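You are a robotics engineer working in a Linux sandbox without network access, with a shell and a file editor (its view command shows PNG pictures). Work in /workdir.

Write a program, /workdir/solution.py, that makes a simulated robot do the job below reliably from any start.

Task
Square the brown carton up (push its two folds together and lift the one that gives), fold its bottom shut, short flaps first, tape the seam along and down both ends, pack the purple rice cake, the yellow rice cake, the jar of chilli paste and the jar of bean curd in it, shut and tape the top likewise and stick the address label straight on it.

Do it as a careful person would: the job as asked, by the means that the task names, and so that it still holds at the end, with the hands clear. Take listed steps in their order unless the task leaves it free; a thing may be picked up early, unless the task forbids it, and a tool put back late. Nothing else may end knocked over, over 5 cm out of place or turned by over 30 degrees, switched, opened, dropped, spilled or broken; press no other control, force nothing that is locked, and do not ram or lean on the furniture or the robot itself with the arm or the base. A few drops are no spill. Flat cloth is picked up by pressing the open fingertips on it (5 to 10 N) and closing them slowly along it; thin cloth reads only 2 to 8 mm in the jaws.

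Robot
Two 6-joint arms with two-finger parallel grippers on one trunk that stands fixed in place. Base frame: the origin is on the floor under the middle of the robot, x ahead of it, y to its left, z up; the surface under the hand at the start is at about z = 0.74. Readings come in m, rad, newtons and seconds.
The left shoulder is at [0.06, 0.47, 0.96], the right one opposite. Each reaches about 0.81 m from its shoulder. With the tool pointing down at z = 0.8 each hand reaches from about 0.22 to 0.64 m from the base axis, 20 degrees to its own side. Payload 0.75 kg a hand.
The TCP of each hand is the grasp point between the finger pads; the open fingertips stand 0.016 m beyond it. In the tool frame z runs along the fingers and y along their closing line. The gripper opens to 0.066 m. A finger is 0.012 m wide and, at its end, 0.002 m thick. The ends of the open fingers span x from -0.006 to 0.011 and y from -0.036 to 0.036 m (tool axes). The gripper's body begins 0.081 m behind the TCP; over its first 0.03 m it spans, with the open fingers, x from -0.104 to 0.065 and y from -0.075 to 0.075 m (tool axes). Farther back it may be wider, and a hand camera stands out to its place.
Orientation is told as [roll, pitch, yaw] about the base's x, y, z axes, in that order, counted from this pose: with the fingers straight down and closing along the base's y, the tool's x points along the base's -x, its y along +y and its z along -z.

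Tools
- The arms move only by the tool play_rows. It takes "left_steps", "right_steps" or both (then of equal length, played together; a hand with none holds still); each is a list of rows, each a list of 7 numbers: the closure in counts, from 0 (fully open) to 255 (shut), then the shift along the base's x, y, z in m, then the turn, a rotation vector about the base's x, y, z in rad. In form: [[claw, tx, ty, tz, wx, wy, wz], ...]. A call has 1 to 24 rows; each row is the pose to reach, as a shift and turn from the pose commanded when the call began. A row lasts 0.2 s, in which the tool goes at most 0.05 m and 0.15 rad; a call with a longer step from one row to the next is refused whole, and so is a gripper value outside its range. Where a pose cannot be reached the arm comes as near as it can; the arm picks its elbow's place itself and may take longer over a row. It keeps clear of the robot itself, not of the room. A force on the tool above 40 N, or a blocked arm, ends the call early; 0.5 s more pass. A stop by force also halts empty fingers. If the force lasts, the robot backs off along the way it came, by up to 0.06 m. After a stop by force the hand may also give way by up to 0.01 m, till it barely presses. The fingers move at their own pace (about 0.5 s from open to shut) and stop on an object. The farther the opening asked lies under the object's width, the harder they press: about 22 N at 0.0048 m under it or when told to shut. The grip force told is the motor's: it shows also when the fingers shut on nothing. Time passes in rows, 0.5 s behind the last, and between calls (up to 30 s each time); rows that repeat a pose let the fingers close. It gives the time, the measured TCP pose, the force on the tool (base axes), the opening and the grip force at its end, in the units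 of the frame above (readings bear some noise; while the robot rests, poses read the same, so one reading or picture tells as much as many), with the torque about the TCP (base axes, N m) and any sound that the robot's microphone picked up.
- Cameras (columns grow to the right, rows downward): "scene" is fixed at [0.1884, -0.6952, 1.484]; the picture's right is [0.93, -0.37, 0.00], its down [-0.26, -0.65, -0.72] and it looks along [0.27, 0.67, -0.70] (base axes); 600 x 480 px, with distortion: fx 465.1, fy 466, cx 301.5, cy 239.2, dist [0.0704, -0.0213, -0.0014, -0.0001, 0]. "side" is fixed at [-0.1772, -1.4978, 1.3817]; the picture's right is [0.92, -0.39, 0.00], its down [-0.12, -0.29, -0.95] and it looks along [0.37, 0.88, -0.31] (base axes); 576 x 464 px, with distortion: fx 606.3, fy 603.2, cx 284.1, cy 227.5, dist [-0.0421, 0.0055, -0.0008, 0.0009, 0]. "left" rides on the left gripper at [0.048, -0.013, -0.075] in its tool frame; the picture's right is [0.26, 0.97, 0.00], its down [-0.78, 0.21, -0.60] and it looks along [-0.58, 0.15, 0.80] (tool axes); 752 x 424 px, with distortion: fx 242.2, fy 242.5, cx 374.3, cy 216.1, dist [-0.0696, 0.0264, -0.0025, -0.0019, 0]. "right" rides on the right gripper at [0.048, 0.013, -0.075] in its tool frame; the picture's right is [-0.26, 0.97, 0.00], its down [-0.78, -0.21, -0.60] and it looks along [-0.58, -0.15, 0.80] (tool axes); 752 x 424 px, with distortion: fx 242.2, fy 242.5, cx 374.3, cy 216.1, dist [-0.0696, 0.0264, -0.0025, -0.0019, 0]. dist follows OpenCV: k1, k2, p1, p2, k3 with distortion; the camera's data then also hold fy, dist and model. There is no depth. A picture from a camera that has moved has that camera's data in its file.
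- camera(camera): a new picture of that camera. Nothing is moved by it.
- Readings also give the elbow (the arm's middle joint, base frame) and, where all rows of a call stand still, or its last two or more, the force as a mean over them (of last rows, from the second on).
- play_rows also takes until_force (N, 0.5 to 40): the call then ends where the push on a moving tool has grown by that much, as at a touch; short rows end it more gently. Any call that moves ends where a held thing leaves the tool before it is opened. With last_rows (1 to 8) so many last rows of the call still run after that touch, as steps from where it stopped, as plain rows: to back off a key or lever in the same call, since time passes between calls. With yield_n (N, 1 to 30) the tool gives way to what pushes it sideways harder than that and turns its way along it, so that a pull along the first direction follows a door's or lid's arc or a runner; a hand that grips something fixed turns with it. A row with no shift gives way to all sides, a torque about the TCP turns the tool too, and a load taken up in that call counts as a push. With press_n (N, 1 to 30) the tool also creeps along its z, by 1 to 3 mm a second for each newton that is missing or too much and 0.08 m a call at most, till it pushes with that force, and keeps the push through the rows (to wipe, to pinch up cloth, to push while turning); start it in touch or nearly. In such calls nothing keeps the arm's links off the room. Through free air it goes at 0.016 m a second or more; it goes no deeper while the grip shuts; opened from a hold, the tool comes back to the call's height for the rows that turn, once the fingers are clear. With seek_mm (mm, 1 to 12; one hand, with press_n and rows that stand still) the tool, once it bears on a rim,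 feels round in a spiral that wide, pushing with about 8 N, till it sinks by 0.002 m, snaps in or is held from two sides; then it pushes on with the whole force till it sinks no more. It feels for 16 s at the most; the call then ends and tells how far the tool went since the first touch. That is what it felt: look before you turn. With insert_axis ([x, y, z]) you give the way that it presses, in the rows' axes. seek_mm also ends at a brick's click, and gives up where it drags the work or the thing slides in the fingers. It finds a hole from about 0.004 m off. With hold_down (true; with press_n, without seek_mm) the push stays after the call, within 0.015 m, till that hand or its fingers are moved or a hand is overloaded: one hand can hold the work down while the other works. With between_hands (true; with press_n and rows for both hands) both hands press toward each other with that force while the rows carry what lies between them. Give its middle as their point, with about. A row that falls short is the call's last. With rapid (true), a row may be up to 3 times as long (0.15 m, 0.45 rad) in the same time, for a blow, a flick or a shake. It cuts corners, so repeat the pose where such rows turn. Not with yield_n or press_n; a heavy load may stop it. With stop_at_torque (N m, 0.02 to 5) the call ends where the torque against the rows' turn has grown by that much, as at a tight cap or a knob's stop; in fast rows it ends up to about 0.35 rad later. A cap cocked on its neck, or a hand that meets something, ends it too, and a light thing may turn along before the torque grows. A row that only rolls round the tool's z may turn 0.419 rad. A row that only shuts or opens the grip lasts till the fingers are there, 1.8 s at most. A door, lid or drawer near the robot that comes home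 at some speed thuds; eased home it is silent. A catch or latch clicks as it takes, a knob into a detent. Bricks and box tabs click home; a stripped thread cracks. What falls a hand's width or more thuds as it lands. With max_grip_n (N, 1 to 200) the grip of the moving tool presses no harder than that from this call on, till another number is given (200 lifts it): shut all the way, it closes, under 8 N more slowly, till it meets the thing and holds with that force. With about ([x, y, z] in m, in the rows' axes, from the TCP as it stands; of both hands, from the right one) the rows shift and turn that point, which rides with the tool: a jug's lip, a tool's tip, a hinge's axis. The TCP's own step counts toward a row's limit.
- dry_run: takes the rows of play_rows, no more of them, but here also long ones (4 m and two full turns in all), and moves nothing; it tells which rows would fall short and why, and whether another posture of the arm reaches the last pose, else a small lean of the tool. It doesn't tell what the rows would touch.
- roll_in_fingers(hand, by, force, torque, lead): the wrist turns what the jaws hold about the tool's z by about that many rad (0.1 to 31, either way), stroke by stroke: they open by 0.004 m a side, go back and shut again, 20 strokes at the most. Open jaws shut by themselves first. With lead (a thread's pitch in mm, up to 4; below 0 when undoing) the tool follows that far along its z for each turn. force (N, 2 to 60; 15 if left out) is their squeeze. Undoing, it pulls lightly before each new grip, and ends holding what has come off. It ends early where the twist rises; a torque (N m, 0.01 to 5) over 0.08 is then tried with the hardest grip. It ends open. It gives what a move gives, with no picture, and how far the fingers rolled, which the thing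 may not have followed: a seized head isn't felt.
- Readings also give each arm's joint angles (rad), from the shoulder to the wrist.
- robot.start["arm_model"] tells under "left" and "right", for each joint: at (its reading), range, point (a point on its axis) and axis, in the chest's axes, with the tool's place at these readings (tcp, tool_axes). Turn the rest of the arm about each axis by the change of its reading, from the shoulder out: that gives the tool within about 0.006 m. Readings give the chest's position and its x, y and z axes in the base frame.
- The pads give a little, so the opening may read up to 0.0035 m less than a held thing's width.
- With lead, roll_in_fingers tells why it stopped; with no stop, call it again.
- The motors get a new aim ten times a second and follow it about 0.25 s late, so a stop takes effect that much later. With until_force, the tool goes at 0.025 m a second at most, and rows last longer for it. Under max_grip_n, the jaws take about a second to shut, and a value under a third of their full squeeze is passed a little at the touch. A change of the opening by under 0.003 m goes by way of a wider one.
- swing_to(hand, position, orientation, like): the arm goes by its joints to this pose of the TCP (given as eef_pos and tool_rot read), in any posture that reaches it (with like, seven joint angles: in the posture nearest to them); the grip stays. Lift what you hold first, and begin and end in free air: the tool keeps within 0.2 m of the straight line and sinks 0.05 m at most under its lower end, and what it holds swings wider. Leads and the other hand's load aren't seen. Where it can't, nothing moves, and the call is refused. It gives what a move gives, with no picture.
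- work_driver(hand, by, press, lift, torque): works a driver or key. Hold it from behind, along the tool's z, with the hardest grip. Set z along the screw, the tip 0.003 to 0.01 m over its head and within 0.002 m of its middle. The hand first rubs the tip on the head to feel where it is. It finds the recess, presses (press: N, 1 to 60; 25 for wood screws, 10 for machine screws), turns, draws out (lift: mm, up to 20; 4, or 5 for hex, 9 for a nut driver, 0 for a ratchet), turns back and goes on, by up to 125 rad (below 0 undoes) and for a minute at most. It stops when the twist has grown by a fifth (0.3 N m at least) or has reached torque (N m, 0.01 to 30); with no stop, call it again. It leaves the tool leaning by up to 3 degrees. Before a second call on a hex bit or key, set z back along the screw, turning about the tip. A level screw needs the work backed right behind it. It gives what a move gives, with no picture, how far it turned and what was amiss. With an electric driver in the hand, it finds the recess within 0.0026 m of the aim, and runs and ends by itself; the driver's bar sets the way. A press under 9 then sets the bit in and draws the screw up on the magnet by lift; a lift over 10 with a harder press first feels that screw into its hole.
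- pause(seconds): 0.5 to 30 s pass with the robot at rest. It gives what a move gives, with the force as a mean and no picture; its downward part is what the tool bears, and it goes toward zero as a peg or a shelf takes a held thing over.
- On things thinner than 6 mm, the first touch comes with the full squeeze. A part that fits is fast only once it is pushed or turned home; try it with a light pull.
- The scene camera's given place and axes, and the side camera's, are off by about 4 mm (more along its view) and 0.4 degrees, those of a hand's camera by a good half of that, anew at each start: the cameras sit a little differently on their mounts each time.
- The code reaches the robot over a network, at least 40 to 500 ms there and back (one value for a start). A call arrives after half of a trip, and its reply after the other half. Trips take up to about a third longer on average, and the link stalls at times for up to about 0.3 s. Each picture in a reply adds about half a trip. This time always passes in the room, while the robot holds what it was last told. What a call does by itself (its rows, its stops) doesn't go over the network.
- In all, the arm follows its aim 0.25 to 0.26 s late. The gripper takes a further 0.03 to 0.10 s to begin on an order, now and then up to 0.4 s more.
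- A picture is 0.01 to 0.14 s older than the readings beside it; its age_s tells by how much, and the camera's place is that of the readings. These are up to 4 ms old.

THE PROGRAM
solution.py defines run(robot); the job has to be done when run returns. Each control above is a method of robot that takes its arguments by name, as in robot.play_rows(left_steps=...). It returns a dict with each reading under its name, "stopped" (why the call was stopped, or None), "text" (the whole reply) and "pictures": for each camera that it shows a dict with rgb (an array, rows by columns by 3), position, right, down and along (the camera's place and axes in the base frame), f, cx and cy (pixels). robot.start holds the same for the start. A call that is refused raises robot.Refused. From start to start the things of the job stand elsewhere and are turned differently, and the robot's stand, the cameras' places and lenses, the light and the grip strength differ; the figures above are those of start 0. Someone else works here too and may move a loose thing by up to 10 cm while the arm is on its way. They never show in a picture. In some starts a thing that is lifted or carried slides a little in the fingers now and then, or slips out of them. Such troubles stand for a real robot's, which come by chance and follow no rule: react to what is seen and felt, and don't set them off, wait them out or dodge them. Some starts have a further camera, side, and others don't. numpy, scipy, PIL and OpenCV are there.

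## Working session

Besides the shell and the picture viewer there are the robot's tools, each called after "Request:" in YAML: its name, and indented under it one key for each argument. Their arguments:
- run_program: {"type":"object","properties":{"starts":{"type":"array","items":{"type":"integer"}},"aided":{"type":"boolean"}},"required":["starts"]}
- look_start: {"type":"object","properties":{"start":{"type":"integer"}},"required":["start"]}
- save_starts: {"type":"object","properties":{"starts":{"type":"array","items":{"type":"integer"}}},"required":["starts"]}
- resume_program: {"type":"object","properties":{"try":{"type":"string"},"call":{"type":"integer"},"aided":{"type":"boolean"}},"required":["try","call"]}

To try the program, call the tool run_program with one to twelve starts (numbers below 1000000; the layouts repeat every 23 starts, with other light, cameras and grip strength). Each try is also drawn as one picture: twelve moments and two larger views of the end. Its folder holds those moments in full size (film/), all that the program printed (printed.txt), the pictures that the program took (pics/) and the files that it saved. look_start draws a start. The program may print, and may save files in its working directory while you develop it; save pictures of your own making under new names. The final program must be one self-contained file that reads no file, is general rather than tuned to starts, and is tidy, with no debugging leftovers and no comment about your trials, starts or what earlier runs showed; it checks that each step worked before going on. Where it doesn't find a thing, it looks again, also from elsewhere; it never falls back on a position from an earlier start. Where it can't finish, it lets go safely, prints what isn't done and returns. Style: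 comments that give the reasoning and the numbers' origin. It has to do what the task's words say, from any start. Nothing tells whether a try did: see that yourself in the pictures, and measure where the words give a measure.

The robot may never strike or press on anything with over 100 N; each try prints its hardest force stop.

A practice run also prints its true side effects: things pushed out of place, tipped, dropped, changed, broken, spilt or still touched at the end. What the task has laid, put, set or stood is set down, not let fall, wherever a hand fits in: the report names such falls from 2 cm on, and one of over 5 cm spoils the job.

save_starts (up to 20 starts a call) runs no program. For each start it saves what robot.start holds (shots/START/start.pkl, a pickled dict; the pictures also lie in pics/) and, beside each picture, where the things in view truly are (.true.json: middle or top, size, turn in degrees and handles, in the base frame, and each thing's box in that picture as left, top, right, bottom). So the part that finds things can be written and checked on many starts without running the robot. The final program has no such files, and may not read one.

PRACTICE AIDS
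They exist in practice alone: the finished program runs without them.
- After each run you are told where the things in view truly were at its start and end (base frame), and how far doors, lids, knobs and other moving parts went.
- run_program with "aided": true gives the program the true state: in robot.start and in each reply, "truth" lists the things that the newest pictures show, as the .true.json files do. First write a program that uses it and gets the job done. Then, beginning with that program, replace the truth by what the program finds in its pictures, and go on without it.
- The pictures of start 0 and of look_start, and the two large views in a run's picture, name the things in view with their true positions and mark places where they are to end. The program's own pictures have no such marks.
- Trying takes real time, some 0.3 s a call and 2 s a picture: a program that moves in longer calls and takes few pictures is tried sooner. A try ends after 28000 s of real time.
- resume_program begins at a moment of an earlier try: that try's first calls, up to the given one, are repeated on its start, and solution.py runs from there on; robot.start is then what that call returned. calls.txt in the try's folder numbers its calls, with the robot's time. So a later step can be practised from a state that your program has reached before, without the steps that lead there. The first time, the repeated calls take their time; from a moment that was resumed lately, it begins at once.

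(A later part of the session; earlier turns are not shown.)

```bash
cd /workdir; cat src/eyes.py
```

```text
from motion import *

# ---------------------------------------------------------------- finding things

CELL = 0.004
GRID = np.stack(np.meshgrid(np.arange(0.05, 0.95, CELL), np.arange(-0.8, 0.7, CELL), TABLE, indexing="ij"), -1)[:, :, 0]


def oblong(length, width, u0=0.0, v0=0.0, hollow=None):
    """A region in a thing's own axes; with `hollow` only a rim of that width."""
    def region(u, v):
        depth = np.minimum(length / 2 - np.abs(u - u0), width / 2 - np.abs(v - v0))
        return (depth > 0) & (depth < (hollow or 1))
    return region


def ring(inner, outer, u0=0.0, v0=0.0):
    return lambda u, v: np.abs(np.hypot(u - u0, v - v0) - (inner + outer) / 2) <= (outer - inner) / 2


class Thing:
    """Something on the table: what it looks like and where it was last seen.

    Its patches (colours, height, region, weight) serve the search; its outline, in `colours`
    against what is `behind` it, serves the fit."""

    def __init__(self, name, shape, colours, patches, yaws=(0,), convex=True, behind=(GREEN,), face=None):
        self.name, self.shape, self.colours, self.patches, self.yaws = name, shape, colours, patches, yaws
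        self.convex, self.behind, self.face = convex, behind, face or shape
        self.place, self.fell = None, False

    def fall(self):
        self.fell = True

    def search(self, views, others=(), within=None):
        """The place at which the patches best match the pictures laid over the table, if any does.

        A pixel counts for a patch where it has the patch's colour, and against it where the table shows."""
        free = [~view.silhouette(others, 2) if others else True for view in views]
        maps = []
        for colours, height, _, _ in self.patches:
            votes = np.array([view.sample((view.shows(*colours) & clear) * 1 - (view.shows(GREEN) & (GREEN not in colours)),
                                          GRID + Z * height) for view, clear in zip(views, free)])
            voters = len(views) if GREEN in colours else np.maximum(np.abs(votes).sum(axis=0), 1)
            maps.append((votes.sum(axis=0) / voters).astype(np.float32))
        near = np.linalg.norm(GRID - self.place.centre, axis=2) < within if within else True
        steps = np.arange(-66, 67) * CELL
        offsets = np.stack(np.meshgrid(steps, steps, 0.0, indexing="ij"), -1)[:, :, 0]
        best, place = 0.0, None
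        for yaw in self.yaws:
            u, v, _ = np.moveaxis(offsets @ turn(Z, yaw), -1, 0)
            scores = []
            for evidence, (_, _, region, weight) in zip(maps, self.patches):
                kernel = region(u, v).astype(np.float32)
                scores.append(cv2.filter2D(evidence, -1, kernel / kernel.sum(), borderType=cv2.BORDER_CONSTANT) * weight)
            # The first patch has to be there: at least a quarter of it.
            score = np.where(near & (scores[0] > 0.25 * self.patches[0][3]), sum(scores), 0)
            if score.max() > best:
                best, place = score.max(), Place(*GRID.reshape(-1, 3)[score.argmax(), :2], yaw)
        return place

    def fit(self, views, place, others=(), trusted=None):
        outlines = outlines_of(views, self.face(place), self.colours, others, self.convex, self.behind)
        return Fit(lambda *values: self.face(Place(*values)), place.values, (0.02, 0.02, 15), outlines, trusted)


def outlines_of(views, parts, colours, others=(), convex=False, behind=(GREEN,), slack=0.015):
    """In each picture the border of the coloured pieces that lie mostly where the parts are expected."""
    outlines = []
    for view in views:
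        distance = np.linalg.norm(np.vstack(parts).mean(axis=0) - view.position)
        expected = view.silhouette(parts, slack * view.f / distance)
        mask = view.shows(*colours) & ~(view.silhouette(others, 2) if others else np.False_)
        # Closing joins across creases and gaps; opening takes off the fringes of other things.
        pieces = [piece for piece in blobs(grow(grow(grow(grow(mask, -1), 3), -4), 2), 25)
                  if (piece & expected).sum() > 0.6 * piece.sum()]
        if pieces:
            mask = grow(np.any(pieces, axis=0), 1) & mask | np.any(pieces, axis=0)
            if convex:
                hull = cv2.convexHull(np.argwhere(mask)[:, ::-1].astype(np.int32))
                mask = cv2.fillConvexPoly(np.zeros(mask.shape, np.uint8), hull, 1) > 0
            outlines.append(view.outline(mask, behind))
    return outlines


def flap_ends_in(views, parts):
    """In each picture the cut edges on large pieces of card near where the ends of the carton's flaps are expected."""
    edges = []
    for view in views:
        distance = np.linalg.norm(np.vstack(parts).mean(axis=0) - view.position)
        card = np.any(blobs(grow(grow(grow(view.shows(BROWN, ORANGE), 2), -8), 6), 1500), axis=0)
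        within = card & view.silhouette([flap[1::2] for flap in parts[1:]], 0.04 * view.f / distance)
        if within.any():
            edges.append(view.cut_edges(within))
    return edges


def contrast_along(view, place, height, reach, slant):
    """The contrast on lines along a carton, 0.001 m apart and up to `reach` to either side; and the lines' points."""
    contrast = cv2.GaussianBlur(np.hypot(*np.gradient(view.light)), (0, 0), 1.5)
    u, v = np.meshgrid(np.linspace(-0.115, 0.035, 60), np.arange(-reach, reach + 0.0005, 0.001))
    points = place.centre + np.stack([u, v + slant * (u + 0.08), 0 * u + height], axis=-1) @ place.axes.T
    return np.median(view.sample(contrast, points), axis=1), points


def seam_in(view, aligned, place, height):
    """The line where the long flaps meet, as an outline; it is empty if the line doesn't stand out."""
    lines, points = max((contrast_along(aligned, place, height, 0.012, slant) for slant in np.linspace(-0.06, 0.06, 13)),
                        key=lambda found: found[0].max())
    pixels = aligned.project(points[lines.argmax()])[:None if lines.max() > 2.5 * np.median(lines) else 0]
    return view, pixels, np.ones(len(pixels), bool)


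def cake(name, colour):
    """A band of print runs round its middle, so the ends count most."""
    return Thing(name, cake_shape, (colour,), [((colour,), 0.022, oblong(0.112, 0.04), 0.5),
                                               ((colour,), 0.022, oblong(0.026, 0.036, 0.043), 0.5),
                                               ((colour,), 0.022, oblong(0.026, 0.036, -0.043), 0.5),
                                               ((GREEN,), 0.015, oblong(0.16, 0.09, hollow=0.012), 0.3)], range(-90, 90, 10))


class Jar(Thing):
    """It stands, unless it has fallen from the fingers."""

    def __init__(self, name, colour):
        super().__init__(name, jar_shape, (colour,), [((colour,), JAR_HEIGHT, ring(0, 0.021), 1),
                                                      ((GREEN,), JAR_HEIGHT, ring(0.03, 0.04), 0.5)])

    def fall(self):
        """On its side it shows little of its lid, so its contents and its label count too."""
        self.fell, self.colours = True, (self.colours[0], BROWN, CREAM, ORANGE)
        self.patches = [(self.colours, 0.04, ring(0, 0.021), 1), ((GREEN,), 0.04, ring(0.04, 0.05), 0.5),
                        (self.colours[:1], 0.04, ring(0, 0.035), 1)]

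    def fit(self, views, place, others=(), trusted=None):
        fits = []
        for self.face, yaw in [(jar_shape, 0)] + [(lying_jar_shape, yaw) for yaw in range(0, 180, 45) if self.fell]:
            fit = super().fit(views, place.moved(yaw=yaw), others, trusted)
            fits.append((fit.agreement + 0.04 * (self.face is jar_shape), self.face, fit))
        _, self.face, fit = max(fits, key=lambda entry: entry[0])
        self.shape = self.face
        return fit


def things_of_the_job():
    """In the order of the search: what is found first hides its colours from the later ones."""
    return [
        Thing("flat carton", flat_shape, (BROWN,), [((BROWN,), 0.012, oblong(0.4, 0.27), 1),
                                                    ((GREEN,), 0.005, oblong(0.46, 0.33, hollow=0.02), 0.5)],
              range(-135, -44, 5)),
        Thing("tape gun", gun_shape, (RED, ORANGE), [((ORANGE,), 0.053, ring(0.04, 0.053, *ROLL[:2]), 1),
                                                     ((RED,), 0.053, ring(0, 0.034, *ROLL[:2]), 1),
                                                     ((RED,), 0.04, oblong(0.125, 0.018, *HANDLE[:2]), 1)],
              range(-180, 180, 6), convex=False),
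        cake("purple rice cake", PURPLE), cake("yellow rice cake", YELLOW),
        Jar("jar of chilli paste", RED), Jar("jar of bean curd", YELLOW),
        Thing("leaflet", leaflet_shape, (), [((LIGHT,), 0.015, oblong(0.03, 0.39, 0.02), 1),
                                             ((GREEN,), 0, oblong(0.03, 0.41, -0.02), 1),
                                             ((CREAM, BROWN), 0.13, oblong(0.08, 0.39, 0.08), 3)], range(-40, 41, 4)),
        Thing("label feeder", feeder_shape, (LIGHT,), [((LIGHT,), FEEDER[2], oblong(0.108, 0.07), 1),
                                                       ((DARK,), FEEDER[2], oblong(0.115, 0.108, 0.026, hollow=0.014), 1),
                                                       ((GREEN,), 0.04, oblong(0.23, 0.2, 0.015, hollow=0.02), 0.7)],
              range(-60, 61, 6), convex=False, behind=(GREEN, DARK), face=label_shape)]


class Carton:
    """The squared carton: its place, the height of its rim, the angles of its upper flaps and how far it is out of square."""

    def __init__(self, place, rim):
        self.place, self.rim, self.short, self.long, self.skew = place, rim, (0, 0), (0, 0), 0.0

    def shape(self, x, y, yaw, skew, *angles):
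        place = Place(x, y, yaw)
        return [points + np.outer(place.local(points)[:, 1], place.u) * np.radians(skew)
                for points in carton_shape(place, self.rim, angles[:2], angles[2:])]

    @property
    def values(self):
        return vec(*self.place.values, self.skew, *self.short, *self.long)

    def at(self, u=0.0, v=0.0, z=0.0):
        """A point counted from the middle of the rim."""
        return self.place.at(u, v, self.rim + z)


class Worker(Robot):
    """The robot with its cameras and what it knows of the things."""

    def __init__(self, robot):
        super().__init__(robot)
        self.casts = {name: colour_cast(picture["rgb"]) for name, picture in robot.start["pictures"].items()}
        self.scene_error = np.zeros(6)
        self.things = {thing.name: thing for thing in things_of_the_job()}
        self.flat, self.gun, *_, self.leaflet, self.feeder = self.things.values()
        self.goods = [thing for name, thing in self.things.items() if "cake" in name or "jar" in name]
        self.table = self.plan = self.tube = self.carton = None

    def view(self, name, arm=None):
        return View(self.robot.camera(camera=name)["pictures"][name], self.casts[name], arm)

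    def look(self, *arms):
        """Pictures from the scene camera and from these hands."""
        return [self.view("scene").corrected(self.scene_error)] + [self.view(arm.name, arm) for arm in arms]

    def gaze(self, arm, target, toward, pitch, distance):
        """A way point from which the hand's camera has the target in the clear strip beside the fingers.

        The hand leans by `pitch` toward the level direction, or further if it has no room like that."""
        toward = unit(toward * vec(1, 1, 0))
        point = vec(0.048, -0.013 * arm.side, -0.075) + vec(-0.3, 0.12 * arm.side, 1) * (distance + 0.075)
        ways = [Way(target, frame(lean(toward, pitch + more), -toward), point, gap=FULL_OPENING) for more in (0, 7, -7, 14, 21, 28)]
        return max(ways, key=lambda way: min(self.room.room_for(arm, [way]), 0.03))

    def alike(self, thing):
        """The parts of other things that could be mistaken for this one."""
        colours = set(thing.patches[0][0] + thing.colours) if thing.colours else {BROWN}
        parts = [part for other in self.things.values() if other is not thing and other.place
                 and colours & set(other.colours) for part in other.shape(other.place)]
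        return parts + (self.carton.shape(*self.carton.values) if self.carton and BROWN in colours and thing in self.goods else [])

    def find(self, thing, views, within=None, trusted=None):
        """Search the pictures for the thing and fit its outline. Returns the fit, or None if it doesn't show."""
        others = self.alike(thing)
        place = thing.search(views, others, within)
        if place is None:
            return None
        if thing.colours:
            fit = thing.fit(views, place, others, trusted)
            # The yellow jar can pass for a cake's end; the true cake then is the next best match and has the longer outline.
            if thing.name == "yellow rice cake" and not within:
                second = thing.search(views, others + thing.shape(place)) or place
                fit = max(fit, thing.fit(views, second, others, trusted), key=lambda fit: fit.support * fit.agreement ** 2)
            if fit.support < 25 or fit.agreement < (0.82 if thing.shape is jar_shape else 0.5):
                return None
            place = Place(*fit.values)
        self.note(thing, place)
        return fit if thing.colours else True

    def survey(self):
        """Look over the table, from further poses until everything has been found."""
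        views = [View(self.robot.start["pictures"]["scene"], self.casts["scene"])]
        for count, (x, y, pitch, yaw) in enumerate(((0.27, 0.16, -3, -15), (0.33, 0.37, -3, -20), (0.42, 0.25, -12, 0),
                                                    (0.3, 0.15, 10, 30), (0.4, 0.45, 15, -45))):
            self.travel({arm: Way(vec(x, y * arm.side, 1.13), turn(Z, yaw * arm.side) @ turn(Y, -pitch) @ DOWN, gap=FULL_OPENING)
                         for arm in self.arms})
            views += [self.view(arm.name, arm) for arm in self.arms]
            views += [self.view("scene")] if count % 2 else []
            fit = count and self.find(self.flat, views)
            if not fit:
                continue
            # The large carton shows how each camera is off, so the small things agree between the pictures.
            aligned = [fit.corrected(view) for view in views]
            self.scene_error = fit.errors.get("scene", self.scene_error)
            for thing in self.things.values():
                if thing is not self.flat:
                    self.note(thing, None)
            missing = [thing.name for thing in self.things.values() if thing is not self.flat and not self.find(thing, aligned)]
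            if set(missing) <= {"leaflet"}:
                green = blobs(grow(np.any([view.sample(view.shows(GREEN), GRID, False) for view in aligned], axis=0), -2), 1000)
                self.table = ConvexHull(GRID[np.any(green, axis=0)][:, :2]).equations
                return
        raise Failed("not everything was found on the table")

    def on_table(self, points):
        """How far the outermost point lies within the table's edge."""
        return -(points[:, :2] @ self.table[:, :2].T + self.table[:, 2]).max()

    def find_again(self, thing, arm):
        """Look for a thing that is not where it was: round its last place first, then over the whole table."""
        for x, y, within in ((*thing.place.centre[:2], 0.18), (0.4, 0.3 * arm.side, None), (0.55, 0.1 * arm.side, None),
                             (0.3, 0.05 * arm.side, None)):
            target = vec(np.clip(x, 0.3, 0.58), y, TABLE)
            self.travel({arm: self.gaze(arm, target, target - arm.shoulder, 5, 0.3)})
            if self.find(thing, self.look(arm), within):
                return
        raise Failed("the %s is nowhere to be seen" % thing.name)

    def stand_back(self, target):
        """Both hands go where their cameras see the target from either side; returns the pictures."""
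        self.travel({arm: self.gaze(arm, target, X * 0.5 - Y * arm.side, 20, 0.27) for arm in self.arms})
        return self.look(*self.arms)

    def rest(self, *arms):
        self.travel({arm: Way(vec(0.3, 0.4 * arm.side, 1.08), DOWN, gap=FULL_OPENING) for arm in arms})

    def best_fit(self, views, shape, guesses, spread, flap_ends=False):
        """The best fit of a shape of the carton from these guesses; if none serves, from wherever card shows."""
        gun = gun_shape(self.gun.place) if self.gun.place else ()

        def fit_from(start):
            parts = shape(*start)
            return Fit(shape, start, spread, outlines_of(views, parts, (BROWN, ORANGE), gun) + (flap_ends_in(views, parts) if flap_ends else []))

        # Wherever it has got to, it stands where no picture shows the table.
        votes = sum(view.sample(view.shows(BROWN) * 1 - view.shows(GREEN) * 2, GRID + Z * 0.06) for view in views)
        depth = cv2.GaussianBlur(np.maximum(votes, 0).astype(np.float32) ** 5, (0, 0), 0.06 / CELL)
        seen = GRID.reshape(-1, 3)[depth.argmax(), :2] - guesses[0][:2]
        fits = []
        for (dx, dy), turned in [((0, 0), 0)] + [(seen, turned) for turned in (0, 20, -20, 40, -40, 60, -60, 80, -80)]:
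            fits += [fit_from(vec(x + dx, y + dy, yaw + turned, *rest)) for x, y, yaw, *rest in guesses]
            best = max(fits, key=lambda fit: fit.support * fit.agreement)
            if best.support > 60 and best.agreement > 0.72:
                break
        # A fit that has come far began with the wrong outlines, so it is done again from there.
        before = guesses[0]
        for _ in range(3):
            if not Place(*best.values[:3]).near(Place(*before[:3]), 0.015, 5):
                before = best.values
                best = max(best, fit_from(vec(*before[:3], *guesses[0][3:])), fit_from(before), key=lambda fit: fit.support * fit.agreement)
        return best

    def fit_carton(self, *model):
        """The same for a shape that the carton is known to have."""
        fit = self.best_fit(*model)
        if fit.support < 40 or fit.agreement < 0.6:
            raise Failed("the carton does not look as it should")
        self.room.put("carton", fit.parts)
        return fit

    def expect(self, **changes):
        """Take note of what has been done to the carton."""
        vars(self.carton).update(changes)
        self.room.put("carton", self.carton.shape(*self.carton.values))

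    def fit_on_carton(self, views, shape, spread, outline, behind=(GREEN,), seam_views=()):
        """Fit a thing together with the shut carton, whose outline and seam show how the cameras are off.

        shape(place, *values) gives the thing's parts for a place of the carton, and outline(parts, carton's parts)
        its outlines. Returns the values, or None if the thing doesn't show."""
        height = self.carton.rim + BOARD / 2

        def both(x, y, yaw, *values):
            place = Place(x, y, yaw)
            return [place.box((LENGTH, WIDTH / 2, 0.001), v=WIDTH / 4, z=height - 0.001), *carton_shape(place, height), *shape(place, *values)]

        def chosen(outlines, which):
            return [(*outline[:3], lambda parts: parts[which]) for outline in outlines]

        guess, seams = vec(*self.carton.place.values, *np.zeros(len(spread))), []
        parts = both(*guess)
        for _ in range(2):
            carton = chosen(outlines_of(views, parts[1:2], (BROWN, ORANGE), parts[2:], behind=behind), slice(1, 2))
            thing = chosen(outline(parts[2:], parts[1:2]), slice(2, None))
            fit = Fit(both, guess, (0.008, 0.008, 3, *spread), thing + carton + seams)
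            parts, place = fit.parts, Place(*fit.values[:3])
            seams = chosen([seam_in(view, fit.corrected(view), place, height) for view in seam_views], slice(1))
        if fit.support < 120 or fit.agreeing[:sum(len(outline[1]) for outline in thing)].sum() < 40:
            return None
        self.expect(place=place)
        return fit.values[3:]

    def see_carton(self, views=None, long=()):
        """Measure the carton's place and flaps; without pictures given, from poses that suit.

        `long` lists pairs of angles at which the long flaps may stand, if that is in doubt."""
        carton = self.carton
        if views is None:
            views = self.stand_back(carton.at(z=-0.02))
        if long:
            fit = self.fit_carton(views, carton.shape, [(*carton.values[:6], *angles) for angles in long], (0.02, 0.02, 5, 3) + (0.1,) * 4)
            carton.place, carton.long = Place(*fit.values[:3]), fit.values[6:]
        # Flaps that lie level hardly show in the outline, so they are left as they are.
        fit = self.fit_carton(views, carton.shape, [carton.values], (0.02, 0.02, 5, 3, *np.where(carton.values[4:] > 80, 0.1, 8)), min(carton.long) < 80)
        carton.place, carton.skew, carton.short, carton.long = Place(*fit.values[:3]), fit.values[3], fit.values[4:6], fit.values[6:]
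```

```bash
cd /workdir; cat src/goods.py src/pack.py src/job.py
```

```text
from eyes import *

# ---------------------------------------------------------------- where the work is done


def beside_the_folds(w, flat, height=0.0):
    """Fingertips that stand ready to squeeze the flat carton from both sides."""
    return {arm: Way(flat.at(-arm.side * (FLAT[0] / 2 + 0.012), 0, height), frame(lean(inward, tilt), -inward), TOE, gap=0.03)
            for arm, tilt in zip(w.arms, (6, 15)) for inward in [flat.u * arm.side]}


class Plan:
    """The carton's places during the job.

    They lie where both arms reach with bent wrists, and as far to the right as the feeder demands.
    For taping the seam runs at a slant, so that the gun passes the arms' plate at its near end."""

    def __init__(self, w):
        feeder, neighbours = feeder_shape(w.feeder.place), Room()
        fixed = [part for thing in (w.feeder, w.gun, w.leaflet) if thing.place for part in thing.shape(thing.place)]
        neighbours.put("fixed", fixed)
        self.gun = None

        def first_clear(places, margin):
            gaps = [min(separation([place.box((LENGTH, WIDTH, UPSIDE_DOWN))], feeder), margin) for place in places]
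            return places[int(np.argmax(gaps))]

        def flat_fits(place):
            """Both hands have to get in beside the folds; apart from that, the usual place is best."""
            gaps = [neighbours.room_for(arm, [arm.eased(way)]) for arm, way in beside_the_folds(w, place).items()]
            unusual = np.linalg.norm((place.values - (0.445, -0.13, -90)) * (2, 1, 0.006))
            return min(*gaps, separation(flat_shape(place), fixed) - 0.005, 0.011) - 0.05 * unusual

        shifts = np.arange(0, 0.071, 0.005)
        self.flat = max(itertools.starmap(Place, itertools.product((0.42, 0.432, 0.445), np.arange(-0.22, -0.07, 0.0075), (-100, -95, -90, -85))),
                        key=flat_fits)
        self.squared = first_clear([Place(0.437, -0.12 - shift, -90) for shift in shifts], 0.135)
        self.standing = first_clear([Place(0.39, -0.08 - shift, -90) for shift in shifts], 0.06)
        self.taping = first_clear([Place(0.382 - shift / 5, -0.07 - shift, -31 - 50 * shift) for shift in shifts], 0.05)
        self.packing = first_clear([Place(0.4 - shift / 5, -0.025 - shift, -32 - 100 * shift) for shift in shifts], 0.035)

    def kept_free(self, flat):
        """The space that the carton and the left hand beside it need, the flat carton's way included."""
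        return [np.vstack(flat_shape(flat) + flat_shape(self.flat)), self.flat.box((0.08, 0.09, 0.1), u=-FLAT[0] / 2),
                self.squared.box((0.24, 0.12, 0.1), u=-LENGTH / 2), self.standing.box((LENGTH + 0.04, WIDTH + 0.04, 0.1)),
                *(place.box((LENGTH + 0.04, WIDTH + 0.05, 0.1)) for place in (self.taping, self.packing))]


# ---------------------------------------------------------------- the goods

def is_round(thing):
    return thing.shape is jar_shape


def grasp_height(thing):
    return {jar_shape: 0.04, lying_jar_shape: JAR_RADIUS, cake_shape: 0.021}[thing.shape]


class Grasp:
    """The left hand's fingers astride one of the goods, leaning by `pitch` toward the heading `yaw`."""

    def __init__(self, thing, place, yaw, pitch):
        self.yaw, self.pitch = yaw, pitch
        toward = turn(Z, yaw) @ X
        # A cake is held beyond its middle, so that the hand stays clear of the carton's near end.
        at = place.at(z=grasp_height(thing)) + toward * 0.012 * (thing.shape is cake_shape)
        self.way = Way(at, frame(lean(toward, pitch), -toward), gap=FULL_OPENING)

    def back(self, distance):
        return self.way.moved(-self.way.R[:, 2] * distance, gap=FULL_OPENING)


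def packing_pitch(thing):
    """The lean that lets the hand's body pass over the carton's flaps while the thing stands level in it."""
    return 30 if isinstance(thing, Jar) else 15


def best_grasp(w, room, thing, place, pitches):
    """The grasp with the most room round the hand, and that room."""
    outward = heading(place.centre - w.left.shoulder)
    best = (-np.inf, None, -1.0)
    for pitch in pitches:
        for yaw in outward + np.arange(-120, 121, 10) if is_round(thing) else (place.yaw, place.yaw + 180):
            grasp = Grasp(thing, place, yaw, pitch)
            ways = [grasp.back(distance) for distance in (0, 0.03, 0.07)] + [grasp.way.moved(Z * 0.05)]
            clear = room.room_for(w.left, ways, [thing.name])
            score = min(clear, 0.015) - 1e-5 * abs(wrap(yaw - outward)) - 1e-4 * abs(pitch - pitches[0])
            best = max(best, (score, grasp, clear), key=lambda entry: entry[0])
    return best[1:]


def room_when_packed(w, thing, place):
    """The room round the hand that takes the thing from this place when the carton stands open."""
    room = w.room.plus("carton", carton_shape(w.plan.packing, UPRIGHT, (0, 0), (-30, -30)))
    for gone in (w.flat, *w.goods[:w.goods.index(thing)]):
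        room.drop(gone.name)
    return best_grasp(w, room, thing, place, (packing_pitch(thing),))[1]


def pick(w, thing, pitches):
    """Take one of the goods, after a last look from just in front of it. Returns the grasp."""
    left = w.left
    for count in range(5):
        planned, shape = thing.place, thing.shape
        grasp, clear = best_grasp(w, w.room, thing, planned, pitches)
        # The hand's model is some millimetres too large; after a second look a tight grasp is tried too.
        if clear < (-0.012 if count else -0.004):
            w.find_again(thing, left)
            continue
        w.travel({left: grasp.back(0.07)})
        if not w.find(thing, [w.view("left", left)], 0.05, left):
            w.find_again(thing, left)
            continue
        if thing.shape is not shape or not thing.place.near(planned, 0.025, 180 if is_round(thing) else 15):
            continue
        turned = 0 if is_round(thing) else wrap(thing.place.yaw - planned.yaw, 180)
        grasp = Grasp(thing, thing.place, grasp.yaw + turned, grasp.pitch)
        w.go({left: grasp.back(0.05)}, within=0.002)
        if w.move({left: grasp.way}, step=0.015) and left.behind() @ grasp.way.R[:, 2] < 0.01:
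            w.grip(left, 0.0)
            if 0.042 < left.width < 0.058:
                points = (thing.shape(thing.place)[0][::3] - grasp.way.p) @ grasp.way.R
                left.carry(thing, 2.2, points.mean(axis=0), points)
                w.room.drop(thing.name)
                w.go({left: grasp.way.moved(Z * 0.05)}, step=0.02)
                return grasp
            w.grip(left, FULL_OPENING)
        w.go({left: grasp.back(0.07)})
    raise Failed("the %s could not be gripped" % thing.name)


def free_spot(w, thing, pitch):
    """A place on the table, out of the way, from which the thing can be packed later; and the grasp there."""
    busy = w.plan.kept_free(w.flat.place or w.plan.flat)
    others = [part for other in (*w.goods, w.feeder) if other is not thing and other.place for part in other.shape(other.place)]
    crowd = Room().plus("others", others).plus("work", busy)
    spots = []
    for x, y, yaw in itertools.product(np.arange(0.3, 0.65, 0.02), np.arange(0.14, 0.62, 0.02), (0,) if is_round(thing) else range(-90, 90, 30)):
        place = Place(x, y, yaw)
        points = thing.shape(place)[0]
        if w.on_table(points) > 0.03:
            spots.append((min(crowd.distances(points).min(), 0.045) - 0.03 * np.hypot(x - 0.42, y - 0.3), place))
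    for _, place in sorted(spots, key=lambda spot: -spot[0])[:300]:
        grasp, clear = best_grasp(w, w.room, thing, place, (pitch,))
        if clear > 0.012 and room_when_packed(w, thing, place) > 0.018:
            return place, grasp
    raise Failed("there is no room to set the %s down" % thing.name)


def set_aside(w, thing, pitch):
    """Set what the left hand holds down on a free spot."""
    left = w.left
    place, grasp = free_spot(w, thing, pitch)
    w.travel({left: grasp.way.moved(Z * 0.05)}, pace=0.7)
    w.move({left: grasp.way.moved(-Z * 0.001)}, step=0.012)
    left.empty()
    w.grip(left, FULL_OPENING)
    w.note(thing, place)
    w.go({left: grasp.back(0.07)})


def move_aside(w, thing):
    first = packing_pitch(thing)
    set_aside(w, thing, pick(w, thing, (first, 15, 0, -15, -30, 40, 50, 60)).pitch)


def clear_the_place(w):
    """Goods that would be in the carton's way, or out of reach beside it, go further left; the freest first."""
    w.plan = w.plan or Plan(w)
    busy = w.plan.kept_free(w.flat.place)
    for _ in range(2 * len(w.goods)):
        in_the_way = [thing for thing in w.goods if separation(thing.shape(thing.place), busy) < 0.008
                      or room_when_packed(w, thing, thing.place) < 0.008]
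        if not in_the_way:
            return
        move_aside(w, max(in_the_way, key=lambda thing: best_grasp(w, w.room, thing, thing.place, (15, -15))[1]))
    raise Failed("the goods could not be cleared away")
from fold import *

# ---------------------------------------------------------------- packing


def put_in(w, thing, side):
    """Cakes lie side by side at the near end, jars stand at the far end; `side` is -1 or 1."""
    left, place = w.left, w.carton.place
    u, pitch = place.u, packing_pitch(thing)
    # The hand turns or rolls a little, which keeps its rail in the middle of the opening.
    if isinstance(thing, Jar):
        R, at, slant = turn(u, side * 7) @ turn(Z, side * 20) @ frame(lean(u, pitch), -u), place.at(0.068, side * 0.031, grasp_height(thing) + 0.009), 0.025
    else:
        R, at, slant = turn(u, side * 13) @ frame(lean(u, pitch), -u), place.at(-0.03, side * 0.029, 0.033), 0
    over = Way(place.at(-0.02, 0, 0.245), frame(lean(u, 26), -u))
    entry, low = Way(at - u * slant + Z * 0.12, R), Way(at - u * slant * 0.4 + Z * 0.04, R)
    w.travel({left: over}, pace=0.7)
    w.go({left: entry}, within=0.003)
    w.move({left: [low, Way(at, R)]}, step=0.01)
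    if left.behind()[2] < -0.02:
        w.go({left: [entry, over]}, step=0.02)
        raise Failed("the %s does not go down into the carton" % thing.name)
    left.empty()
    w.grip(left, 0.062)
    thing.place = Place(*at[:2], place.yaw)
    w.move({left: [low, entry, over]}, step=0.02)


def pack(w):
    carton = w.carton

    def packed(thing):
        return np.all(np.abs(carton.place.local(thing.place.centre)[:2]) < (LENGTH / 2, WIDTH / 2))

    if max(carton.long) > -7:
        spread_long_flaps(w)
    w.rest(w.right)
    for thing, side in zip(w.goods, (-1, 1, -1, 1)):
        if not packed(thing):
            pitch = packing_pitch(thing)
            if best_grasp(w, w.room, thing, thing.place, (pitch,))[1] < 0.004:
                move_aside(w, thing)
            pick(w, thing, (pitch,))
            put_in(w, thing, side)
        w.room.drop(thing.name)
    views = w.stand_back(carton.at())
    w.see_carton(views)
    for thing in w.goods:
        if not thing.search(views, w.alike(thing), 0.06) and w.find(thing, views) and not packed(thing):
            raise Failed("the %s lies outside the carton" % thing.name)
from label import *

# ---------------------------------------------------------------- the job

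STEPS = [("finding the things", Worker.survey), ("clearing the place", clear_the_place),
         ("squaring the carton up", square_up), ("standing it on its top", stand_on_its_top),
         ("folding the bottom", fold_bottom), ("taping the bottom", tape_shut), ("turning it over", turn_over),
         ("packing", pack), ("folding the top", fold_top), ("taping the top", tape_shut), ("sticking the label on", stick_label)]
TRIES = 6


def let_go(w):
    """Draw both hands back and set down what they hold."""
    w.withdraw()
    for _ in range(2):
        try:
            if w.left.held:
                set_aside(w, w.left.held, packing_pitch(w.left.held))
            if w.right.held:
                put_gun_back(w)
            return
        except (Failed, w.robot.Refused):
            w.withdraw()


def attempt(w, name, step):
    """Each step begins with a look at how things are, so after a trouble it is simply begun anew."""
    for _ in range(TRIES):
        try:
            step(w)
            return True
        except (Failed, w.robot.Refused) as trouble:
            print("Trouble with %s: %s." % (name, trouble))
            let_go(w)
    return False


def run(robot):
    w = Worker(robot)
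    for number, (name, step) in enumerate(STEPS):
        if not attempt(w, name, step):
            print("Not done: %s." % ", ".join(name for name, _ in STEPS[number:]))
            return
    print("The carton is packed, taped and labelled.")
```

```bash
cd /workdir; cat src/fold.py src/label.py
```

```text
from square import *

# ---------------------------------------------------------------- folding flaps
# A crease springs back: held for some seconds at an angle, a flap comes to rest at 0.8 of it less 24 degrees.
# The long flaps pass only over short ones that lie level, so those are bent far into the carton.


def on_flap(carton, inward, angle, radius, R, point, force=0.0, gap=None, aside=0.0):
    """A tool point on the outside of the short flap that folds along `inward`."""
    c, s = cos_sin(angle)
    outside = Z * s - inward * c
    hinge = carton.at(0, aside, -0.005) - inward * LENGTH / 2
    return Way(hinge + (inward * s + Z * c) * radius + outside * 0.003, R, point, -outside * force, gap)


def on_short_flap(carton, inward, angle, force=0.0, flipped=False):
    """Fingertips that follow a short flap down into the carton, bearing first with one corner, then the other."""
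    side = 1 if flipped else -1
    corners = (0.008, -0.006) if flipped else (-0.006, 0.008)
    return on_flap(carton, inward, angle, 0.06, frame(lean(inward, np.interp(angle, [60, 150], [32, 3])), inward * side),
                   vec(np.interp(angle, [60, 120], corners), 0, 0.016), force, 0.01)


# The fingertips' way with a long flap: (inward from the wall, above the rim, push inward, push down).
LONG_FLAP_WAY = ((0, 0.066, 2, 0), (0.018, 0.064, 4, 1), (0.033, 0.058, 4, 1.5), (0.047, 0.048, 3, 2.5),
                 (0.058, 0.033, 2, 3.5), (0.064, 0.017, 1, 4), (0.066, 0, 0, 6))


def on_long_flap(carton, arm, inside, height, across=0.0, down=0.0):
    """Open fingers, well apart along the flap so that the carton does not turn.

    Each hand has that side up, and leans so far, as keeps its wrist's joints away from their ends."""
    inward = -carton.place.v * arm.side
    leans, corner = ((44, 35), HEEL) if arm.side > 0 else ((34, 28), TOE)
    return Way(carton.at(-0.035, 0, height + 0.002) + inward * (inside - WIDTH / 2 - 0.002),
               frame(lean(inward, np.interp(inside, [0.02, 0.06], leans)), Z * arm.side), corner, inward * across - Z * down, 0.06)


def fold_long_flaps(w, *arms):
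    """These hands fold the long flaps on their sides and keep them down."""
    carton = w.carton
    height, inside = ({arm: 0.062 * cos_sin(min(carton.long[int(arm is w.left)], 0))[k] for arm in arms} for k in (0, 1))
    w.travel({arm: on_long_flap(carton, arm, inside[arm] - 0.032, 0.085) for arm in arms})
    w.go({arm: on_long_flap(carton, arm, inside[arm] - 0.022, height[arm]) for arm in arms}, within=0.003)
    for stages in (LONG_FLAP_WAY[:2], LONG_FLAP_WAY[2:3], LONG_FLAP_WAY[3:4], LONG_FLAP_WAY[4:]):
        went = w.move({arm: [on_long_flap(carton, arm, *stage) for stage in stages] for arm in arms}, step=0.011)
        if not went or max(np.linalg.norm(arm.behind()) for arm in arms) > 0.024:
            raise Failed("a long flap jams on a short one")


def leave_long_flaps(w):
    w.robot.pause(seconds=7)
    w.go({arm: [on_long_flap(w.carton, arm, *stage[:2]) for stage in LONG_FLAP_WAY[-2:1:-1]]
          + [on_long_flap(w.carton, arm, -0.03, 0.08)] for arm in w.arms})
    w.expect(short=(90, 90), long=(50, 50))


def check_long_flaps(w):
    """The light carton can slide away from a flap that is pushed. That one is then folded again, with the other held down."""
    carton = w.carton
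    for _ in range(3):
        w.see_carton(long=((52, 52), (90, 90), (52, 0), (0, 52)))
        if min(carton.long) > 35:
            return
        for arm in w.arms if carton.long[0] < carton.long[1] else w.arms[::-1]:
            fold_long_flaps(w, arm)
        leave_long_flaps(w)
    raise Failed("a long flap stays up")


def drag_by_flap(w, goal, distance=0.015, degrees=5):
    """Bring the open carton this near to its place, by the long flap on its right."""
    carton, right = w.carton, w.right

    def pinch(place, up=0.0, gap=None):
        along = -lean(-place.v, carton.long[0])
        return Way(place.at(0.03, -WIDTH / 2, carton.rim) + along * (FLAP - 0.022 + up), frame(-along, place.u), gap=gap)

    for _ in range(3):
        start, end = carton.place, goal.moved(yaw=-right.twist)
        if start.near(goal, distance, degrees):
            return
        w.travel({right: pinch(start, 0.06, 0.04)})
        w.go({right: pinch(start)}, within=0.002)
        w.grip(right, 0.0)
        w.move({right: [pinch(start.toward(end, t)) for t in np.linspace(0, 1, 9)]}, step=0.02)
        w.grip(right, 0.04)
        w.go({right: pinch(end, 0.06)})
        w.expect(place=goal)
        w.see_carton()
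        # The flap lines up with the pads, so the carton shows by how much the hand is turned from its readings.
        right.twist = np.clip(right.twist + carton.place.yaw - goal.yaw, -7, 7)
    if not carton.place.near(goal, distance + 0.01, degrees + 3):
        raise Failed("the carton could not be brought to its place")


def spread_long_flaps(w):
    """Bend the long flaps outward, so that a hand's rail passes between them and the short flaps cannot catch on them.

    The hands push from within as each other's mirror image, the left with its fingers well apart;
    otherwise the light carton would turn or go out of square."""
    carton = w.carton
    drag_by_flap(w, w.plan.packing)
    u, v = carton.place.u, carton.place.v

    def inside(angle, force=0.0, up=0.0):
        """Without an angle each hand stands just within its flap."""
        return {arm: Way(carton.at(-0.04, arm.side * (WIDTH / 2 - 0.006), up - BOARD) + (Z * c + out * s) * 0.068,
                         frame(lean(unit(u / 2 - out), 9), turn(Z, roll) @ -out), FINGERTIP, (out * c - Z * s) * force, gap)
                for arm, roll, gap, flap in zip(w.arms, (0, -30), (0.06, 0.0), carton.long[::-1])
                for out, (c, s) in [(v * arm.side, cos_sin(-10 - max(flap, -10) if angle is None else angle))]}

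    w.travel(inside(None, 0, 0.055))
    w.go(inside(None, 0, 0.04), within=0.003)
    w.move([inside(None, 0, 0.008)] + [inside(angle, 2) for angle in (10, 25, 40, 60)], step=0.01, hold=10)
    w.go([inside(30, 0, 0.02), inside(30, 0, 0.05)])
    w.expect(long=(-25, -25))
    w.see_carton()


def bend_short_flaps(w):
    """Both hands bend the short flaps far into the empty carton. Returns whether they got there."""
    carton = w.carton

    def short_flaps(angle, force=0.0):
        return {arm: on_short_flap(carton, carton.place.u * arm.side, angle, force, flipped=True) for arm in w.arms}

    first = min(*carton.short, 0) - 20
    w.travel({arm: way.moved(Z * 0.06 - carton.place.u * arm.side * 0.02, gap=0.01) for arm, way in short_flaps(first - 5).items()})
    w.go(short_flaps(first), within=0.003)
    if np.ptp(carton.short) > 15:
        # The carton would slide away from the straighter flap; so that one is bent first, with the other's crease backed.
        arm = w.arms[np.argmax(carton.short)]
        ready = short_flaps(first)[arm]
        backing = on_flap(carton, carton.place.u * arm.side, 0, 0, ready.R, ready.point, 2)
        w.move([{**short_flaps(angle, 3), arm: backing} for angle in (first, 10, 30, 50, 70)], step=0.015, hold=3)
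        w.go([{**short_flaps(angle), arm: ready} for angle in (30, first)])
    for angles in ((-10, 10, 30), (40, 50, 60, 70), (80, 90, 100, 110, 120), (130, 140), (150, 157)):
        w.go([short_flaps(angle, 3) for angle in angles], step=0.02)
        bent = max(np.linalg.norm(arm.behind()) for arm in w.arms) < 0.014
        if not bent:
            break
    w.robot.pause(seconds=7 if bent else 0.5)
    w.move([short_flaps(angle) for angle in range(angles[-1], min(angles[-1] - 1, 59), -10)], step=0.02)
    w.go({arm: arm.goal.moved(Z * 0.08) for arm in w.arms})
    return bent


def fold_bottom(w):
    for _ in range(4):
        w.see_carton()
        if max(w.carton.long) > -7:
            spread_long_flaps(w)
        drag_by_flap(w, w.plan.standing, 0.025, 10)
        if bend_short_flaps(w):
            break
    else:
        raise Failed("the short flaps do not go down")
    w.expect(short=(90, 90))
    w.see_carton()
    drag_by_flap(w, w.plan.taping)
    fold_long_flaps(w, *w.arms)
    leave_long_flaps(w)


def fold_top(w):
    """The goods leave room to overbend only the near short flap; the right hand holds the far one down.

    It stands astride the right long flap, so its outer finger also keeps the carton from sliding."""
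    carton, (left, right) = w.carton, w.arms
    w.see_carton()
    u = carton.place.u
    astride = turn(u, 20) @ frame(lean(-u, 40), -Z)

    def short_flaps(angle, force=0.0):
        """On its way down the outer finger keeps 0.015 m from the wall, and the hand's body outside the long flap's end."""
        finger = vec(np.interp(angle, [30, 70], [-0.006, 0.008]), -FULL_OPENING / 2, 0.016)
        radius = min(0.062, inside / cos_sin(max(angle, 1))[1])
        return {left: on_short_flap(carton, u, angle, force),
                right: on_flap(carton, -u, angle, radius, astride, finger, force * 0.062 / radius,
                               FULL_OPENING, np.interp(angle, [40, 90], [-0.062, -0.041]))}

    inside = 0.044
    w.travel({arm: way.moved(Z * 0.04, gap=way.gap) for arm, way in short_flaps(-20).items()})
    w.go(short_flaps(-20), within=0.003)
    w.move([short_flaps(angle, 2) for angle in range(0, 41, 10)], step=0.02)
    for inside in (0.044, 0.034, 0.026):
        w.go([short_flaps(angle, 3) for angle in (50, 60, 70, 80, 90, 98, 106)], step=0.02)
        if right.behind()[2] > -0.018:
            break
        w.go([short_flaps(angle, 2) for angle in (70, 45)], step=0.02)
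    else:
        raise Failed("the far short flap does not go down")
    w.move({right: right.goal.moved(carton.place.v * 0.011)}, step=0.005)
    # The cakes stop the near flap at about 146 degrees.
    w.move({left: [on_short_flap(carton, u, angle, 3) for angle in range(105, 156, 10)]}, step=0.02)
    w.robot.pause(seconds=10)
    w.move({left: [on_short_flap(carton, u, angle) for angle in range(135, 59, -15)]}, step=0.02)
    w.expect(short=(90, 90))
    fold_long_flaps(w, left)
    leaving = right.goal.moved(push=Z * 0)
    w.go({right: [leaving.moved(carton.place.axes @ offset) for offset in (vec(0.02, -0.02, 0.02), vec(0.07, -0.04, 0.06))]})
    w.expect(long=(carton.long[0], 90))
    fold_long_flaps(w, right)
    leave_long_flaps(w)


def roll_over(w, start, on_end=False):
    """Clamp the carton between the open left fingers, which roll it over, and the right fingertips as a pivot.

    That takes half a turn; or a quarter, if it stands on its end."""
    left, right = w.arms
    # The clamp sits at the carton's centre of weight, this far from its bottom.
    depth = 0.085
    start, height = (start.moved(u=depth - UPSIDE_DOWN / 2), LENGTH / 2) if on_end else (start, UPSIDE_DOWN - depth)

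    def clamp(t, force=9.0, out=0.0, up=0.0):
        (c, s), roll = ((1, 0), 25 - 90 * t) if on_end else (cos_sin(180 * t), -20 - 180 * t)
        place = start.toward(w.plan.packing, t)
        # Half-way, with the left hand level, the carton is swung to where that wrist is not stretched.
        v = place.moved(yaw=(-10 - place.yaw) * s).v
        at = place.at(z=np.interp(t, [0, 1], [height, depth]) + up)
        half = WIDTH / 2 + 0.002 + out
        return {left: Way(at + v * (half + 0.007 * abs(cos_sin(42 * c)[1])), turn(v, roll) @ frame(lean(-v, 90 - 42 * c), Z),
                          (0.002, 0, 0.016), -v * force, FULL_OPENING),
                right: Way(at - v * half, frame(lean(turn(Z, 20) @ v, 60), Z), (0.008, 0, 0.016), v * force, 0.0)}

    w.travel(clamp(0, 0, 0.04, 0.1))
    w.go(clamp(0, 0, 0.015), within=0.002)
    w.move(clamp(0), step=0.005)
    w.expect(place=w.plan.packing, rim=UPRIGHT, short=(0, 0), long=(0, 0))
    w.move([clamp(t, up=0.045 + 0.07 * abs(cos_sin(180 * t)[1]) ** 0.5) for t in (0, 0.05, *np.arange(1, 11) / 10)], step=0.015)
    w.move(clamp(1, up=-0.002), step=0.008)
    w.go([clamp(1, 0, 0.02), clamp(1, 0, 0.04, 0.04)])


def turn_over(w):
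    carton = w.carton
    if carton.rim == UPSIDE_DOWN:
        roll_over(w, carton.place)
    for _ in range(3):
        w.room.put("carton", carton.shape(*carton.values) + on_end_shape(carton.place))
        views = w.stand_back(carton.at(z=0.02))
        upright = w.best_fit(views, carton.shape, [carton.values], (0.02, 0.02, 5, 3, 8, 8, 8, 8))
        on_end = w.best_fit(views, lambda *values: on_end_shape(Place(*values)), [carton.place.values], (0.02, 0.02, 5))
        if on_end.agreement < upright.agreement + 0.03:
            break
        w.room.put("carton", on_end.parts)
        roll_over(w, Place(*on_end.values), on_end=True)
    w.see_carton(views)
    drag_by_flap(w, w.plan.packing)
from tape import *

# ---------------------------------------------------------------- the label


def pinching(along, pitch):
    """The left fingers one above the other, pointing along a level direction and so many degrees down."""
    return frame(lean(along, 90 - pitch), -np.cross(Z, along))


def way_to_the_label(w):
    """Way points to the label's free end, and from there upward; and by how much the hand stands askew to it.

    Near the arms' plate the hand has to be steeper, and askew where the forearm would have to make a half turn."""
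    place, best = w.feeder.place, (-np.inf,)
    for askew, pitch in itertools.product(range(0, 31, 5), range(20, 56, 5)):
        ways = [Way(place.at(0.018 - LABEL[0] / 2 - back, 0, FEEDER[2] + 0.001 + up),
                    pinching(turn(Z, askew) @ place.u, np.interp(up, [0.02, 0.14], [pitch, 21])), FINGERTIP, gap=0.03)
                for back, up in ((0.03, 0.05), (0.026, 0), (0, 0), (0.005, 0.02), (0.02, 0.05), (0.03, 0.1), (0.04, 0.16))]
        clear = w.room.room_for(w.left, ways, [w.feeder.name])
        if clear > -0.01:
            postures = np.array([w.left.posture(way) for way in ways])
            if postures[:, 3].max() < 0 and np.abs(np.diff(postures, axis=0)).max() < 0.7:
                best = max(best, (min(clear, 0.012) - 0.0007 * askew - 0.0005 * abs(pitch - 30), askew, ways), key=lambda entry: entry[0])
    if len(best) == 1:
        raise Failed("the label is out of reach")
    _, askew, ways = best
    return ways[:3], [way.moved(gap=0.0) for way in ways[3:]], askew


def take_label(w):
    """Pinch the end that overhangs the feeder and peel the label up. Returns how far the hand is askew to it."""
    left, feeder = w.left, w.feeder
    for _ in range(4):
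        planned = feeder.place
        w.travel({left: w.gaze(left, planned.at(z=FEEDER[2]), planned.u, 15, 0.13)})
        if not w.find(feeder, [w.view("left", left)], 0.05, left):
            w.find_again(feeder, left)
        elif feeder.place.near(planned, 0.035, 20):
            break
    (above, before, pinch), peel, askew = way_to_the_label(w)
    w.travel({left: above})
    w.go({left: before}, within=0.002)
    w.go({left: pinch}, within=0.002)
    w.grip(left, 0.0)
    w.move({left: peel}, step=0.009)
    return askew


def see_label(w, shape, spread, views):
    """Fit the label against the shut carton; None if it does not show."""
    return w.fit_on_carton(views, shape, spread, lambda parts, _: outlines_of(views, parts, (LIGHT,), (), True, (BROWN, ORANGE, GREEN), 0.02))


def stick_label(w):
    """Lay the hanging label along the middle of the left long flap, far end first, and press it on."""
    carton, (left, right) = w.carton, w.arms
    askew = take_label(w)
    u, v, aside = carton.place.u, carton.place.v, 0.036
    twist, shift = np.eye(3), 0.0

    def holding(x, z, gap=None):
        """Higher up the hand is flatter, which keeps its last joint within range."""
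        R = twist @ pinching(carton.place.u, np.interp(z, [0.04, 0.09], [30, 21]))
        return Way(carton.at(x, aside + shift, z + 0.001) + R @ FINGERTIP, R @ turn(Y, -askew), FINGERTIP, gap=gap)

    def hanging(place, du, dv, dz, yaw, roll, *droops):
        """The label bends at its thirds; beyond the fingers it droops from their 21 degrees to about 46."""
        axes = place.axes @ turn(Z, yaw) @ turn(X, roll)
        spine = np.cumsum([np.zeros(3)] + [lean(X, 90 - pitch) * LABEL[0] / 3 for pitch in vec(21, 40, 46) + (0, *droops)], axis=0)
        return [place.at(du - 0.027, aside + dv, carton.rim + dz + 0.0925) + np.vstack([spine + Y * side * LABEL[1] / 2 for side in (-1, 1)]) @ axes.T]

    def lying(place, du, dv, yaw):
        return [place.moved(du, aside + dv, yaw).box(LABEL, z=carton.rim + BOARD / 2)]

    def pressing(x, z, force=0.0, y=0.0):
        return Way(carton.at(x, aside + y, z + 0.001), frame(lean(v, 15), -v), HEEL, -Z * force, 0.03)

    def press(x):
        w.go({right: [pressing(x, 0.03), pressing(x, 0.01)]})
        w.move({right: pressing(x, 0, 8)}, step=0.005, hold=2)

    w.travel({left: holding(-0.023, 0.11)}, pace=0.6)
    w.go({left: holding(-0.023, 0.09)}, within=0.002)
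    seen = False
    for toward in (0.8, 0.5, 0.8):
        w.travel({right: w.gaze(right, carton.at(0.01, 0.02, 0.03), v - u * toward, 20, 0.13)})
        error = see_label(w, hanging, (0.008, 0.01, 0.008, 6, 4, 8, 8), w.look(right))
        if error is not None:
            seen, shift, twist = True, shift - error[1], turn(u, -error[4]) @ turn(Z, -error[3]) @ twist
            w.go({left: holding(-0.023, 0.09)}, within=0.002)
            if abs(error[1]) < 0.003 and abs(error[3]) < 2:
                break
    if not seen:
        raise Failed("the label is not in the fingers")
    w.travel({right: pressing(0.04, 0.09, y=-0.04)})
    w.go({left: [holding(x, z) for x, z in ((-0.025, 0.069), (-0.033, 0.056), (-0.042, 0.04), (-0.048, 0.018))]}, step=0.006)
    press(0.035)
    w.grip(left, 0.015)
    w.move({left: holding(-0.085, 0.025)}, step=0.006)
    w.go({left: holding(-0.12, 0.09)})
    for x in (0, -0.03):
        w.go({right: right.goal.moved(Z * 0.02, push=Z * 0)})
        press(x)
    w.go({right: [pressing(-0.03, 0.03), pressing(-0.03, 0.09, y=-0.03)]})
    laid = see_label(w, lying, (0.02, 0.01, 8), w.stand_back(carton.at()))
    w.rest(left, right)
    if laid is None:
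        raise Failed("the label does not show on the carton")
```

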